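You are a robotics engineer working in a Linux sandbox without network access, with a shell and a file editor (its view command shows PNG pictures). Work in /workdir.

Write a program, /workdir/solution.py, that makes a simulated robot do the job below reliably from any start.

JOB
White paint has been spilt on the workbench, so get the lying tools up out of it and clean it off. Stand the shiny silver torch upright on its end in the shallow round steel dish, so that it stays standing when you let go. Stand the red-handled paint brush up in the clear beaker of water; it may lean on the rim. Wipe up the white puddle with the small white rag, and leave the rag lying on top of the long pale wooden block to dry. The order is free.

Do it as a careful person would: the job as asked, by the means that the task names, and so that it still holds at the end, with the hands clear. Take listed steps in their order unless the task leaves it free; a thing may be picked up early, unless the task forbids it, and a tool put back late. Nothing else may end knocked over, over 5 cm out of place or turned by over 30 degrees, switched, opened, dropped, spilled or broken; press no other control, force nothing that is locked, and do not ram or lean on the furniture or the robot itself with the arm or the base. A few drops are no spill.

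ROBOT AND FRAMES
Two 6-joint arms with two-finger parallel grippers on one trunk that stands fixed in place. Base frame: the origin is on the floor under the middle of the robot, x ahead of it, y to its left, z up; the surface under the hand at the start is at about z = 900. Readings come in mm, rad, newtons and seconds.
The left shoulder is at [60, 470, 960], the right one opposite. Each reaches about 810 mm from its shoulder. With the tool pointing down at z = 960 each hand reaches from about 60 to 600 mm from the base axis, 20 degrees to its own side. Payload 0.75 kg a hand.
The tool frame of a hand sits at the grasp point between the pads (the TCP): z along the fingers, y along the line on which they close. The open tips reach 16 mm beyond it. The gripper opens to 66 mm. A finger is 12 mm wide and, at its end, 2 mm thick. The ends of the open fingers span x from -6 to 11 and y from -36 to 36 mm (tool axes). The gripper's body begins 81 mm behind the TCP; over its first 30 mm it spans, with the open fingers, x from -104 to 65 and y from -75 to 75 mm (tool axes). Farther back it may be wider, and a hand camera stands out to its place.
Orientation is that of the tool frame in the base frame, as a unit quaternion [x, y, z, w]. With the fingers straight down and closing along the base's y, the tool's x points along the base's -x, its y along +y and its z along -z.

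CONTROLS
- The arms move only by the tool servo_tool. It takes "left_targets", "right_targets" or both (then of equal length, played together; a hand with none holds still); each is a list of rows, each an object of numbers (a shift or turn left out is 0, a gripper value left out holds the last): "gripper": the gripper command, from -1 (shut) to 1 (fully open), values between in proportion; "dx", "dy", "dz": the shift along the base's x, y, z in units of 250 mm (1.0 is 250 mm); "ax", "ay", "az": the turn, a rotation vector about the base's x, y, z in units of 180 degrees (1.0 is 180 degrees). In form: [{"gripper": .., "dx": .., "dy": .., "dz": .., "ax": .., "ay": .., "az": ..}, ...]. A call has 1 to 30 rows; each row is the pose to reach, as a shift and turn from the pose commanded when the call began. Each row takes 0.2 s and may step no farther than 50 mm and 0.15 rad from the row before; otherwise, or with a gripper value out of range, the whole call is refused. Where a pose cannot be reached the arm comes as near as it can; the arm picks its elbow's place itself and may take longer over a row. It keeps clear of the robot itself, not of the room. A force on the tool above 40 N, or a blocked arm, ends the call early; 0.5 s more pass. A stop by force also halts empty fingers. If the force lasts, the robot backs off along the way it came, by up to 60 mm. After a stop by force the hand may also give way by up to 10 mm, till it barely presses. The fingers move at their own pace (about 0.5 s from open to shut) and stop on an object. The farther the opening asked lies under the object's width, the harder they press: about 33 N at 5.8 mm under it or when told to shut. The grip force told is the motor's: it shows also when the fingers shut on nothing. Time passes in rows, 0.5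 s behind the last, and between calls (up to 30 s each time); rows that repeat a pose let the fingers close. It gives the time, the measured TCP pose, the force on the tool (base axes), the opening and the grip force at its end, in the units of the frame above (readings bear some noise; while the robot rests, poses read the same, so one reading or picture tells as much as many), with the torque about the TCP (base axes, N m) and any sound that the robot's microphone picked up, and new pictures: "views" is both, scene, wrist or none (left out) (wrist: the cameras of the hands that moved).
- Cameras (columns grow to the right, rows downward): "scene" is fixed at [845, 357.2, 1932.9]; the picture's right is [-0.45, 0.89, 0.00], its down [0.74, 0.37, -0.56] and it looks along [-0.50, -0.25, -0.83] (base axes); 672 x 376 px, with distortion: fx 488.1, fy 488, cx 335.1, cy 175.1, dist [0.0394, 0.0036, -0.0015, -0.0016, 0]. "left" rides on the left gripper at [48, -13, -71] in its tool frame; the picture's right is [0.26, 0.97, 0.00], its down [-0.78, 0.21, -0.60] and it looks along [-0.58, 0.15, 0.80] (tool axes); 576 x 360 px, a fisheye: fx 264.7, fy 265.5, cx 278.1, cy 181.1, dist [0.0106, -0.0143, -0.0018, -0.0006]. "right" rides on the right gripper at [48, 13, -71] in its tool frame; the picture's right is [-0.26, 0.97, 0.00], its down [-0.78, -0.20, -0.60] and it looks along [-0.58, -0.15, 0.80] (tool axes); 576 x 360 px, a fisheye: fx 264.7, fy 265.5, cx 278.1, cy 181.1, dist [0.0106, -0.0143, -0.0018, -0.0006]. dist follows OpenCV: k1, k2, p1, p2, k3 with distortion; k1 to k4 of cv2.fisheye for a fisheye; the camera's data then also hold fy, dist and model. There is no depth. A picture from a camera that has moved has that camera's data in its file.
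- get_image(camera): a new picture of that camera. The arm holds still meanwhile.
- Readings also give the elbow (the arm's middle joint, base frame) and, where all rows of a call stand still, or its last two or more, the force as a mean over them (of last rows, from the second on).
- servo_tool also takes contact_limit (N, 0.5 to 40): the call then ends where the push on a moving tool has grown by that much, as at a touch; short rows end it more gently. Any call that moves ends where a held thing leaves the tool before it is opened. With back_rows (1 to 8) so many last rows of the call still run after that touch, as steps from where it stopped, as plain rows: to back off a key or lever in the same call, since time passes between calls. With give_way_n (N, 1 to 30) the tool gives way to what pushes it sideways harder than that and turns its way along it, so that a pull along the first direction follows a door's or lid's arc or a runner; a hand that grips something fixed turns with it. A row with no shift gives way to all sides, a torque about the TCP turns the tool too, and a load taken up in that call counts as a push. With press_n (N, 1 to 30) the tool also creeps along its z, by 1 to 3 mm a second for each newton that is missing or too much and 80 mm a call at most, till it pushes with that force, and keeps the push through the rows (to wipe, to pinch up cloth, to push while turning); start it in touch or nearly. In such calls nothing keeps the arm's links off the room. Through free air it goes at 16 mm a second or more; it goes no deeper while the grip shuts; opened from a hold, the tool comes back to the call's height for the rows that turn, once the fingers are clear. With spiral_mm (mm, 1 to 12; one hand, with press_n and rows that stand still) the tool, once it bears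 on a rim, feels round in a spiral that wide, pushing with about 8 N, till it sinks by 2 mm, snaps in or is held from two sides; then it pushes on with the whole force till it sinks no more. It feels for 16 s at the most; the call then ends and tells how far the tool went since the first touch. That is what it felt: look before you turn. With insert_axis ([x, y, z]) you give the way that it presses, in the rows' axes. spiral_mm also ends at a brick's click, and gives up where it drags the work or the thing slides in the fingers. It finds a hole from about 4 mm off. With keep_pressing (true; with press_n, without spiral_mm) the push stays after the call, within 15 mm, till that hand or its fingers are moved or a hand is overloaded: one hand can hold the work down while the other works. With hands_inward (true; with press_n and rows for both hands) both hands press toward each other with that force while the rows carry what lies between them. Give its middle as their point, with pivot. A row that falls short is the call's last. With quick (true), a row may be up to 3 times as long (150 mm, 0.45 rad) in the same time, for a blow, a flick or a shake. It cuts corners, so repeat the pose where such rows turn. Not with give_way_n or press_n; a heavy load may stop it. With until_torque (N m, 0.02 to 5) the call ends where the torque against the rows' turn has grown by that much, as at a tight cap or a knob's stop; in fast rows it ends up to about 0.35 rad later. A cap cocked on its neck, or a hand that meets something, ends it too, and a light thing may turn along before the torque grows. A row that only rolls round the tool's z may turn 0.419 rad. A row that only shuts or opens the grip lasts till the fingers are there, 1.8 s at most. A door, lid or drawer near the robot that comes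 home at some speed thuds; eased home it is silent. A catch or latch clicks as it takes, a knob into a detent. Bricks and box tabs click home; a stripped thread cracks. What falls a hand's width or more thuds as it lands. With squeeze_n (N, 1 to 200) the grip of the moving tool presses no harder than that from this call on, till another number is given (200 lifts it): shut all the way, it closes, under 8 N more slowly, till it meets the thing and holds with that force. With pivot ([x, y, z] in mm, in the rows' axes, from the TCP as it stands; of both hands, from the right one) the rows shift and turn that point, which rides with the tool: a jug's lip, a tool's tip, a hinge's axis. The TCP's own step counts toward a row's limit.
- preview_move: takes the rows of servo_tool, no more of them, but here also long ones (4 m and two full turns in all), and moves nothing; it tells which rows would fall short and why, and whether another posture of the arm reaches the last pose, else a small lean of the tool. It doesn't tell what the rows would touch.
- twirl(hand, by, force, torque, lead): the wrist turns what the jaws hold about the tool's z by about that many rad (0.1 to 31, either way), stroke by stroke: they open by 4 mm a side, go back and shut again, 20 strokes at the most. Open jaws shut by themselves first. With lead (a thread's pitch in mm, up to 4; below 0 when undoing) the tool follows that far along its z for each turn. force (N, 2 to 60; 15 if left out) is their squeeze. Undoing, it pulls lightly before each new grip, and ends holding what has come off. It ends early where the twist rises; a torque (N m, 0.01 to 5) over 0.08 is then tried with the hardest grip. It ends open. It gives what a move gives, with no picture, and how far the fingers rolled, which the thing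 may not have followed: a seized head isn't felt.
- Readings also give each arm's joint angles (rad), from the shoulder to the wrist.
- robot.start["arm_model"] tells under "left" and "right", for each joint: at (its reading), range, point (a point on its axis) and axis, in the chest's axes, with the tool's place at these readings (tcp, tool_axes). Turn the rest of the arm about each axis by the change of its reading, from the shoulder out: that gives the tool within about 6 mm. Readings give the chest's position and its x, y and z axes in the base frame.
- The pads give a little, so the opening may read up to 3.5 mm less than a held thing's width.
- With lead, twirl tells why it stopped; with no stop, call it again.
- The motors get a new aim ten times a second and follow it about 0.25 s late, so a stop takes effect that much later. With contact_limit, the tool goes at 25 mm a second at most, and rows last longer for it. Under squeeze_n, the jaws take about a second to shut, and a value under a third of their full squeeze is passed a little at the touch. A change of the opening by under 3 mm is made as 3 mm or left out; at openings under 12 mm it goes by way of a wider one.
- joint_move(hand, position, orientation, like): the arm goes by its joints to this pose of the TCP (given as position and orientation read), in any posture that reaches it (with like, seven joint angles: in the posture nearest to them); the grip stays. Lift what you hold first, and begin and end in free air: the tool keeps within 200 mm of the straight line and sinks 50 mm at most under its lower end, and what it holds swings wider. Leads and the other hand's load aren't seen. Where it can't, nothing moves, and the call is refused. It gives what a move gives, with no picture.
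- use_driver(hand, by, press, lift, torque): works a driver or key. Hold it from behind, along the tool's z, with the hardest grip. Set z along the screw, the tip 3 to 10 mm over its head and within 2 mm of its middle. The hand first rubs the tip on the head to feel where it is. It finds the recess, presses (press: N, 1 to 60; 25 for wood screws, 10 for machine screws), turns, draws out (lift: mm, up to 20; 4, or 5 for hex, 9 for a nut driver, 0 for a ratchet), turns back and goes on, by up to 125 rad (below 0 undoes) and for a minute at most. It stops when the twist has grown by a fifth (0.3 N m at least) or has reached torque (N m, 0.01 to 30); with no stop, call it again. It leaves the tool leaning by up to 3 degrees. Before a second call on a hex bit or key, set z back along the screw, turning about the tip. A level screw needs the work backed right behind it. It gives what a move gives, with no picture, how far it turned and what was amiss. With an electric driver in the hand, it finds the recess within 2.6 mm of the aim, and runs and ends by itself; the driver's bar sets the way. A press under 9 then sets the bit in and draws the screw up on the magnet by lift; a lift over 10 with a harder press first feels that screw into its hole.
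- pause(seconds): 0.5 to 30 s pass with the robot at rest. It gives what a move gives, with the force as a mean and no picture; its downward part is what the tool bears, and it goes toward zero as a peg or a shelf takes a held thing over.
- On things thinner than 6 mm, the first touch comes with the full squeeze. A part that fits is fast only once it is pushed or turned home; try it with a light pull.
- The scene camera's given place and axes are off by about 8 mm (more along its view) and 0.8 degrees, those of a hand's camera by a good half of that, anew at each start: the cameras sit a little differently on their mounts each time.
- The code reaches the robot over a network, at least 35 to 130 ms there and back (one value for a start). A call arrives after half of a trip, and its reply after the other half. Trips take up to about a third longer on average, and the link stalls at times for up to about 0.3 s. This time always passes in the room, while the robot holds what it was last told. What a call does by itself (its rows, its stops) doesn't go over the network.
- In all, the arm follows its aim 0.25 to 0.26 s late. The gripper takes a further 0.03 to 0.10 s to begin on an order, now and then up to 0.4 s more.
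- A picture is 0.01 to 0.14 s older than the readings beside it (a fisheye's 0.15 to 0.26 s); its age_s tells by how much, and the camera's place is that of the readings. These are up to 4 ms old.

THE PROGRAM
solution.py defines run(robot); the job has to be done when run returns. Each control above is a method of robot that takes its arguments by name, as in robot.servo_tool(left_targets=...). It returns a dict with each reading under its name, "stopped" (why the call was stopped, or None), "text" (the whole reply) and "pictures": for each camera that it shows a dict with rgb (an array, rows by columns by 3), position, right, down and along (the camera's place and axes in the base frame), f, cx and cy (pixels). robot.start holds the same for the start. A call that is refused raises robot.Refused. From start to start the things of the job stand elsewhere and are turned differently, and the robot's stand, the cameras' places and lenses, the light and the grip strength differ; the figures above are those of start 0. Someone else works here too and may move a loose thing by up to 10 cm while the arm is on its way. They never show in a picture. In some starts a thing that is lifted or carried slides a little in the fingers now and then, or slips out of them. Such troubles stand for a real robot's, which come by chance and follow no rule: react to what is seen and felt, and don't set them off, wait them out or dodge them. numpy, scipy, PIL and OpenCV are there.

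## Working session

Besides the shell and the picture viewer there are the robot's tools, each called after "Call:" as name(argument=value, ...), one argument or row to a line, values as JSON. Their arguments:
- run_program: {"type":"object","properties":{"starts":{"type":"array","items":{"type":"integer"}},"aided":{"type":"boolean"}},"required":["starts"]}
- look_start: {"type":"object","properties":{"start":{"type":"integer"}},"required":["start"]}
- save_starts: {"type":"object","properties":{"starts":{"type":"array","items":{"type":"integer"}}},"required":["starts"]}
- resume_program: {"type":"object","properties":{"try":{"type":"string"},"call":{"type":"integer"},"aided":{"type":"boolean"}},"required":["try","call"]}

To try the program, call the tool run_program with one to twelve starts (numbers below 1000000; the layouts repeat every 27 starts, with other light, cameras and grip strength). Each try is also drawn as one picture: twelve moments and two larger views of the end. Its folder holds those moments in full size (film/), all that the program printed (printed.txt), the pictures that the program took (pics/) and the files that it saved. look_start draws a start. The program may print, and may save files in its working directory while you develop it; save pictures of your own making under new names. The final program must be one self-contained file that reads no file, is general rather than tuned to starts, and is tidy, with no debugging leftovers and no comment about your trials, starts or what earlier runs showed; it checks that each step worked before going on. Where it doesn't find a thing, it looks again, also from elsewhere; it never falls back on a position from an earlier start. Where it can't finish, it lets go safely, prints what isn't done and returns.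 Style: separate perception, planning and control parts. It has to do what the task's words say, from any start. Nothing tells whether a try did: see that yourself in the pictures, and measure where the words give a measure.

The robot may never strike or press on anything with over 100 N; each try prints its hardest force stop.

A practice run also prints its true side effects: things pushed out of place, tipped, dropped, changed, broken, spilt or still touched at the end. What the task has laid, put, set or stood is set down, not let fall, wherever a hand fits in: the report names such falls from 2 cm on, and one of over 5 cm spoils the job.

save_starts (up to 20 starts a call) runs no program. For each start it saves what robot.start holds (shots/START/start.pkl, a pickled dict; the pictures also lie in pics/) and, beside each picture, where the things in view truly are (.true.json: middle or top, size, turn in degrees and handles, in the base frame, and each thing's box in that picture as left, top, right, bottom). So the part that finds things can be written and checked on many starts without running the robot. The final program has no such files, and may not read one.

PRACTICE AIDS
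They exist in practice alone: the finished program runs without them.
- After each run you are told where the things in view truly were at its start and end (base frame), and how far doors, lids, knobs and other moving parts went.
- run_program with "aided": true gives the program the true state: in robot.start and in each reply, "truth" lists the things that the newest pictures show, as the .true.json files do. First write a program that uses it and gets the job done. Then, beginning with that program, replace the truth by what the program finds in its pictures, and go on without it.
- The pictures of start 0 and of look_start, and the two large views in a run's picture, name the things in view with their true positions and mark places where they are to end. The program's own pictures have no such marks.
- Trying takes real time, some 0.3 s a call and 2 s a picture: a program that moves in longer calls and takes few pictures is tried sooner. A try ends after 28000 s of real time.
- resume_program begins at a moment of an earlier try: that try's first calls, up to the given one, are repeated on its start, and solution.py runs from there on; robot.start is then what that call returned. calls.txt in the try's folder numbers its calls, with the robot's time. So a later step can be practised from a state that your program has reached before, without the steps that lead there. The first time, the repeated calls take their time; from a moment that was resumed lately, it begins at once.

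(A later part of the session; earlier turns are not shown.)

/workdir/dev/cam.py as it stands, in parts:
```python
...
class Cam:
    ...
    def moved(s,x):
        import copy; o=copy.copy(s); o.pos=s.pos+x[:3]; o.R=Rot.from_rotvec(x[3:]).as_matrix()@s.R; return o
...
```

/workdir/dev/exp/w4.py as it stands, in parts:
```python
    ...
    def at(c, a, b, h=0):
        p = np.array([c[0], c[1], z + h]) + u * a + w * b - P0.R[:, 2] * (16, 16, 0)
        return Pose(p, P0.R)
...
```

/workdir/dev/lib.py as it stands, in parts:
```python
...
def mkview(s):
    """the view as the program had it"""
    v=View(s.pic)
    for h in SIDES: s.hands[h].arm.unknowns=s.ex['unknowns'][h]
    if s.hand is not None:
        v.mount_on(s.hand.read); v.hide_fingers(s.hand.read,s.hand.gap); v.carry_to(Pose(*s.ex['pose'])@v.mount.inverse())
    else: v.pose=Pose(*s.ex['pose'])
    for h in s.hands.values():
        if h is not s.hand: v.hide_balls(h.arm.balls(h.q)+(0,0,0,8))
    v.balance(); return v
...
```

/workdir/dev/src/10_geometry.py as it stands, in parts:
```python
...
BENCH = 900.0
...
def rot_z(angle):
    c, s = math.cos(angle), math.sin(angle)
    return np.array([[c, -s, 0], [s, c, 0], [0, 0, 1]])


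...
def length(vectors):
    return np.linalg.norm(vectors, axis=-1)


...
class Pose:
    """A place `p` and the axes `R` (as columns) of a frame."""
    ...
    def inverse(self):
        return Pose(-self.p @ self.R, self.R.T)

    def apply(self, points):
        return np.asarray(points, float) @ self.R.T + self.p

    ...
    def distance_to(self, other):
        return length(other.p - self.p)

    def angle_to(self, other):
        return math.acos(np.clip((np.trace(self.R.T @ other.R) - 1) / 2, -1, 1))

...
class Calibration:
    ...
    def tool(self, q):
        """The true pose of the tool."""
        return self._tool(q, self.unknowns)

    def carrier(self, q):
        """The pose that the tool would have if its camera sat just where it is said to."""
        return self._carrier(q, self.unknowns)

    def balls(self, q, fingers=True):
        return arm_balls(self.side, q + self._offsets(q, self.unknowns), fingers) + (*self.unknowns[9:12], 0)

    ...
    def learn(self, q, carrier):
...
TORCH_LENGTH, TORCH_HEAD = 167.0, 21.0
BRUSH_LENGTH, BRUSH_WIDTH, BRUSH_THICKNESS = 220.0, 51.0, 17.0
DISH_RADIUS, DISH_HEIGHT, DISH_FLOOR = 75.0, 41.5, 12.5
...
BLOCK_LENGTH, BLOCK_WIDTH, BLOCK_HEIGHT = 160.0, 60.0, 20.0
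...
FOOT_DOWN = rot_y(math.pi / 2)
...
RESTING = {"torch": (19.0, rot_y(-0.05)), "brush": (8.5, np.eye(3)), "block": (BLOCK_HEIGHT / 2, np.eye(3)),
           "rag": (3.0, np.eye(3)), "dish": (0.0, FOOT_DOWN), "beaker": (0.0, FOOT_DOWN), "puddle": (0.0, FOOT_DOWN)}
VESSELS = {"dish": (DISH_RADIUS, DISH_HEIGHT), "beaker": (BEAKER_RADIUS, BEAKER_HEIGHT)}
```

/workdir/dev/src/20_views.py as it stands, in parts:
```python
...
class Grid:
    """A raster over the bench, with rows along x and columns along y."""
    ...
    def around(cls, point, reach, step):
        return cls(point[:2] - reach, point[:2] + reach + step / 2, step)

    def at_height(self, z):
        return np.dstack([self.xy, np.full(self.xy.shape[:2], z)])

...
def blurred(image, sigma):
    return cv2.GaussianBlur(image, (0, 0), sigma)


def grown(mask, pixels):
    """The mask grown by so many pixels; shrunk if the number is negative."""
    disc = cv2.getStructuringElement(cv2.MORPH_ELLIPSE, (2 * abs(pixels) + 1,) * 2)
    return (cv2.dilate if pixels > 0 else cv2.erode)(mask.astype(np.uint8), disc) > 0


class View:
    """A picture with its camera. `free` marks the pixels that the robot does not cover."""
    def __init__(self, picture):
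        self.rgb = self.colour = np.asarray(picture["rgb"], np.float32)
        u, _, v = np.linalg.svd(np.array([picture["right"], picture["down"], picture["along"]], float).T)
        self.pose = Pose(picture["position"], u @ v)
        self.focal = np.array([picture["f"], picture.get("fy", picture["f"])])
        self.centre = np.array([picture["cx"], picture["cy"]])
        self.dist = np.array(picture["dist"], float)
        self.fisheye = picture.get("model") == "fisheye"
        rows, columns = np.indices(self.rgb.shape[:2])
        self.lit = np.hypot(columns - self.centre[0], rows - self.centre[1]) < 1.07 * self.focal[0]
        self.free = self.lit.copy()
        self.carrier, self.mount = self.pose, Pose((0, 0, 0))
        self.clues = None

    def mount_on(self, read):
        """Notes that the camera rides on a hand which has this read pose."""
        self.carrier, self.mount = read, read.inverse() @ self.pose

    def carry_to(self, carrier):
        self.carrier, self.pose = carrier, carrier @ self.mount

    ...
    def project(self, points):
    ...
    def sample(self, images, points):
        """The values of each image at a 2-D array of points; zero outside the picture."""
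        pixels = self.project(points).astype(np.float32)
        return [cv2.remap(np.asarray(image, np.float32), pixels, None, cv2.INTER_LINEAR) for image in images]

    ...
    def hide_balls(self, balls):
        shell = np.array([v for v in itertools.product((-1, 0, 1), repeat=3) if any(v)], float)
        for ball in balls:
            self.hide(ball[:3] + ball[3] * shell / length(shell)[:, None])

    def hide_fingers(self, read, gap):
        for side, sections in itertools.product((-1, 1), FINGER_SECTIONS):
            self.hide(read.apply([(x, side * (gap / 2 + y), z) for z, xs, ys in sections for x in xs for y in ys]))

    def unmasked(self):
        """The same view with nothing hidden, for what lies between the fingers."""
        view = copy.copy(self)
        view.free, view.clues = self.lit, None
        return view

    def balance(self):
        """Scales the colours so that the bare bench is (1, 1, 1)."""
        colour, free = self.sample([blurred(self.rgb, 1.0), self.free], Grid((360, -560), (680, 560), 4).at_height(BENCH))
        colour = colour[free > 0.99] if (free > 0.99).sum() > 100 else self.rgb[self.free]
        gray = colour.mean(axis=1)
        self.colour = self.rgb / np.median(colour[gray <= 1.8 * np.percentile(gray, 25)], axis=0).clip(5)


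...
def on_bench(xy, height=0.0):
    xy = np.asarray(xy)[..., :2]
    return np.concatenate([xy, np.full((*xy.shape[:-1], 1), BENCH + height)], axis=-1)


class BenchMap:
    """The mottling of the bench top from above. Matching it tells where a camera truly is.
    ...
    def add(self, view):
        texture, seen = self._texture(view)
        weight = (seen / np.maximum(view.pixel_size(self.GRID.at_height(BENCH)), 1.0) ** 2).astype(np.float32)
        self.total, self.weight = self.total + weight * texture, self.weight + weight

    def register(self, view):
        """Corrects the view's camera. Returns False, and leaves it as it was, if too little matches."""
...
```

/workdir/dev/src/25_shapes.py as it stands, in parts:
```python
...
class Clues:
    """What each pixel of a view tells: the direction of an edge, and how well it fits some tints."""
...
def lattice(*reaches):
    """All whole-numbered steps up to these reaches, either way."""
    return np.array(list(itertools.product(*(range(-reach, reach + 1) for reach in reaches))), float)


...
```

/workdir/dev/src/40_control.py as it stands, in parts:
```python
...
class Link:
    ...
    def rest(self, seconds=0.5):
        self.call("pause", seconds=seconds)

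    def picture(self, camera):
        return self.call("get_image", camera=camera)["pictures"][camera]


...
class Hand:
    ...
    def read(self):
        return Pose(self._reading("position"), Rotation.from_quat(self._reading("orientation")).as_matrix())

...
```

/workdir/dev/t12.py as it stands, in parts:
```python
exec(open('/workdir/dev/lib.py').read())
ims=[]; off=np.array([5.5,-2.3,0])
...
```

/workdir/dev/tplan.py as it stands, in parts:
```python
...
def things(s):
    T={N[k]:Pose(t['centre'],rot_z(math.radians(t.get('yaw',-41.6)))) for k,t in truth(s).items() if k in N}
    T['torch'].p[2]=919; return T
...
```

```bash
cd /workdir
cat > dev/src/27_eyes.py <<'E'


# ======================================================================================
# Perception: what is where
# ======================================================================================

WORK_AREA = Grid((250, -620), (790, 640), 10.0)
FULL_TURN = 2 * math.pi
# The turn after which a thing looks the same again; 0 for a round one.
PERIODS = {"torch": FULL_TURN, "brush": FULL_TURN, "block": math.pi, "rag": math.pi, "dish": 0, "beaker": 0, "puddle": 0}
LEAST_MATCH = {"torch": 0.45, "brush": 0.5, "block": 0.5, "rag": 0.42, "dish": 0.28, "beaker": 0.28, "puddle": 0.5}
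LEAST_RAISED_MATCH = {"torch": 0.19, "brush": 0.42}
FARTHEST_MOVE = 130.0


def level_moves(step, turn):
    return np.array([(step, 0, 0, 0, 0, 0), (0, step, 0, 0, 0, 0), (0, 0, 0, 0, 0, turn)], float)


def find_resting(name, views, centre=None, reach=None, lift=0.0):
    """The pose and the match of a thing that rests on the bench, or `lift` above it.

    It is sought within `reach` of `centre`, or else all over the bench.
    """
    shape, (height, axes), step = SHAPES[name], RESTING[name], WORK_AREA.step
    places = (WORK_AREA if centre is None else Grid.around(centre, reach, step)).at_height(BENCH + height + lift)
    turns = np.arange(max(1, round(PERIODS[name] / 0.15)))
    if PERIODS[name]:
        tint = sum(Clues.of(view).at(shape.patches[0][0], view.project(places), 2.0) for view in views)
        places = places[tint >= min(0.4, tint.max())]
    tries = np.array([(x / step, y / step, turn) for x, y, _ in places.reshape(-1, 3) for turn in turns])
    moves = level_moves(step, 0.15 * bool(PERIODS[name]))
    return shape.fit(views, Pose(on_bench((0, 0), height + lift), axes), moves, tries)


def find_held(name, view, tool, hold):
    """The pose in the tool frame, and the match, of a thing that may have slid or swung in the fingers."""
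    x, y, z = tool.R.T
    shifts = [(*shift, 0, 0, 0) for shift in (4 * x, 3 * z, 2 * y)]
    thing = tool @ hold
    turns = [(*np.cross(turn, thing.p - tool.p), *turn) for turn in (0.05 * y, 0.02 * z, 0.02 * x)]
    shape = SHAPES["raised torch" if name == "torch" else name]
    pose, match = shape.fit([view.unmasked()], thing, np.array(shifts + turns), lattice(5, 3, 1, 8, 0, 0), coarse=2.0)
    return tool.inverse() @ pose, match


def find_standing(name, views, vessel):
    """The pose and the match of the torch standing in the dish, or of the brush leaning in the beaker."""
    if name == "torch":
        upright = Pose(on_bench(vessel.p, DISH_FLOOR + TORCH_LENGTH / 2), FOOT_DOWN)
        return SHAPES["raised torch"].fit(views, upright, level_moves(4, 0)[:2], lattice(11, 11), coarse=3.0)
    upright = Pose(on_bench(vessel.p, BRUSH_LENGTH / 2 - 4), FOOT_DOWN)
    moves = np.diag((8, 8, 4, 0.14, 0.14, 0.4)) + np.array(
        [(0,) * 6] * 3 + [(0, -8, 0, 0, 0, 0), (8, 0, 0, 0, 0, 0), (0,) * 6])
    return SHAPES["brush"].fit(views, upright, moves, lattice(1, 1, 0, 4, 4, 4))


class Paint:
    """Where thick paint lies around a point. A thin film can glare in one view, so all views must agree."""

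    STEP = 1.5

    def __init__(self, views, centre):
        points = Grid.around(centre, 80, self.STEP).at_height(BENCH)
        seen, bare = np.zeros((2, *points.shape[:2]), bool)
        for view in views:
            shade, free = view.sample([view.colour.min(axis=2), view.free], points)
            free = (free > 0.99) & (length(points - on_bench(centre)) < 80)
            white = max(np.max(blurred(shade * free, 1.5)), 2.2)
            seen |= free
            bare |= free & (shade < 1 + 0.55 * (white - 1))
        thick = grown(grown(seen & ~bare, -1), 1)
        self.points = points[thick]
        self.area = len(self.points) * self.STEP ** 2
        self.deepest = points.reshape(-1, 3)[np.argmax(blurred(thick.astype(np.float32), 7))]


class Eyes:
    """Takes pictures and keeps what is known of the bench: its map, and where the things are."""

    def __init__(self, link, hands):
        self.link, self.hands = link, hands
        self.map = self.scene_camera = None
        self.learned_at = {}
        self.things = {}
        self.placed = set()

    def look(self, *cameras):
        """New views with their cameras' true poses. One from a hand also improves that arm's calibration."""
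        self.link.rest()
        return [self._view(camera) for camera in cameras]

    def _view(self, camera):
        view, own = View(self.link.picture(camera)), self.hands.get(camera)
        if own is not None:
            view.mount_on(own.side, own.q, own.read)
            view.hide_fingers(own.read, own.gap)
            view.carry_to(own.arm.carrier(own.q))
        elif self.scene_camera is not None:
            view.carry_to(self.scene_camera)
        for hand in self.hands.values():
            if hand is not own:
                view.hide_balls(hand.balls() + (0, 0, 0, 8))
        view.balance()
        if own is not None and self.map is not None and self.map.register(view):
            self._learn(view)
        return view

    def _learn(self, view):
        if np.abs(view.q - self.learned_at.get(view.side, math.inf)).max() > 0.02:
            self.hands[view.side].arm.learn(view.q, view.carrier)
            self.learned_at[view.side] = view.q

    def take_stock(self, scene, hand_views):
        """Finds all things anew in views of the whole bench, and notes which ones are in their places."""
        views = [scene] + hand_views
        if self.map is None:
            self.map, self.scene_camera = BenchMap(views), scene.carrier
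            for view in hand_views:
                self._learn(view)
        self.placed.clear()
        self.things = {name: pose for name, pose in self.things.items() if name == "puddle"}
        for name in ("dish", "beaker", "block", "puddle", "torch", "brush", "rag"):
            if name not in self.things and not (name in GOALS and self.check_placed(name, views)):
                self._accept(name, LEAST_MATCH, *find_resting(name, views))

    def _accept(self, name, least_match, pose, match):
        if match >= least_match[name]:
            self.things[name] = pose
        return match >= least_match[name]

    def confirm(self, name, views):
        """Tells whether a resting thing is still about where it was, and refines its pose."""
        known = self.things[name]
        lift = known.p[2] - BENCH - RESTING[name][0]
        pose, match = find_resting(name, views, known.p, 10, lift)
        if PERIODS[name] == math.pi and pose.angle_to(known) > math.pi / 2:
            pose = pose @ Pose((0, 0, 0), rot_z(math.pi))
        return pose.distance_to(known) < 16 and pose.angle_to(known) < 0.2 and self._accept(name, LEAST_MATCH, pose, match)

    def track(self, name, views):
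        """Finds a resting thing again that someone may have moved. Tells whether it was found."""
        return self._accept(name, LEAST_MATCH, *find_resting(name, views, self.things[name].p, FARTHEST_MOVE))

    def check_hold(self, hand, view):
        """Measures how the torch or the brush now sits in the fingers. Tells whether it was seen there."""
        hold, match = find_held(hand.held, view, hand.pose, hand.hold)
        if match >= LEAST_RAISED_MATCH[hand.held]:
            hand.hold = hold
        return match >= LEAST_RAISED_MATCH[hand.held]

    def check_placed(self, name, views):
        """Tells whether the torch stands in the dish, the brush in the beaker, or the rag lies on the block."""
        goal = self.things.get(GOALS[name])
        if goal is None:
            return False
        if name != "rag":
            found = placed = self._accept(name, LEAST_RAISED_MATCH, *find_standing(name, views, goal))
        else:
            found = self._accept(name, LEAST_MATCH, *find_resting(name, views, goal.p, 60, BLOCK_HEIGHT))
            placed = found and (np.abs(goal.inverse().apply(self.things[name].p)[:2]) < (45, 18)).all()
        if placed:
            self.placed.add(name)
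        return found
E
python - <<'E'
p='/workdir/dev/src/20_views.py'; s=open(p).read()
s=s.replace('''        self.clues = None

    def mount_on(self, read):
        """Notes that the camera rides on a hand which has this read pose."""
        self.carrier, self.mount = read, read.inverse() @ self.pose
''','''        self.side = self.q = self.clues = None

    def mount_on(self, side, q, read):
        """Notes that the camera rides on a hand with these joint angles and this read pose."""
        self.side, self.q, self.carrier, self.mount = side, q, read, read.inverse() @ self.pose
''')
open(p,'w').write(s)
p='/workdir/dev/src/10_geometry.py'; s=open(p).read()
s=s.replace('''VESSELS = {''','''GOALS = {"torch": "dish", "brush": "beaker", "rag": "block"}
VESSELS = {''')
open(p,'w').write(s)
p='/workdir/dev/lib.py'; s=open(p).read()
s=s.replace("v.mount_on(s.hand.read)","v.mount_on(s.hand.side,s.hand.q,s.hand.read)")
open(p,'w').write(s)
E
cat dev/tplan2.py | head -40; cat dev/layouts.py
```

```text
exec(open('/workdir/dev/tplan.py').read().split("if __name__")[0])
TB=[s for s in TORCH_STYLES if s[3]==0]; BB=[s for s in BRUSH_STYLES if s[3]==0]
for s in (1,8,11,12):
    c,g,pl,P=plan(things(s),'torch','left',TB,torch_options,'dish'); h=g.hold
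    print(s,'c%.1f tilt%.1f s%.0f g%s p%s'%(c,math.asin(h.R[2,0]),h.inverse().p[0],P.joints(g.tool)[2:].round(1),P.joints(pl.seat)[2:].round(1)))
rng=np.random.default_rng(0)
for name,side,B,AB,opt,tgt in (('torch','left',TB,TORCH_STYLES,torch_options,'dish'),('brush','right',BB,BRUSH_STYLES,brush_options,'beaker')):
  for mv in (name,tgt):
    cb=[];ca=[]
    for k in range(160):
        T=things(k%27); 
        for _ in range(100):
            U=dict(T); U[mv]=Pose(T[mv].p+heading(rng.uniform(0,6.3))*rng.uniform(40,100),T[mv].R)
            if U[mv].p[0]<T['rag'].p[0]-215: continue
            bl=moved_balls(U[mv],THING_BALLS[mv]) if mv in THING_BALLS else np.array([[*U[mv].p[:2],915,VESSELS[mv][0]]])
            if Obstacles(U,np.array([[0,0,0,1.]]),[mv]).clearance(bl,bench=False)>0: break
        cb.append(plan(U,name,side,B,opt,tgt)[0]); ca.append(plan(U,name,side,AB,opt,tgt)[0])
    cb=np.array(cb);ca=np.array(ca)
    print(name,'moved',mv,'B inf',np.isinf(cb).mean(),'>10',(cb>10).mean(),'AB inf',np.isinf(ca).mean(),(ca>10).mean())
import json,pickle,math
import numpy as np
def truth(s):
    T={}
    for c in ('scene','left','right'):
        for t in json.load(open(f'/workdir/shots/{s}/pics/000_{c}.true.json'))['things']: T.setdefault(t['name'],t)
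    return T
if __name__=='__main__':
    for s in range(27):
        T=truth(s); o='%2d'%s
        for n in ['torch','steel parts dish','paint brush','water beaker','white rag','maple offcut']:
            t=T.get(n); o+=' | -' if t is None else ' | %3d %4d'%tuple(t['centre'][:2])+(' %4d'%t['yaw'] if n in('torch','paint brush','maple offcut') else '')
        print(o)
    for s in (0,2):
        for n,t in truth(s).items():
            if 'string' in n or 'screw' in n and 'driver' not in n: continue
            if s==0 or n not in truth(0): print(s,n,t.get('centre'),t.get('size'),t.get('yaw'))
    print(truth(0)['torch'],truth(0)['paint brush'],truth(0)['steel parts dish'],truth(0)['water beaker'])
```

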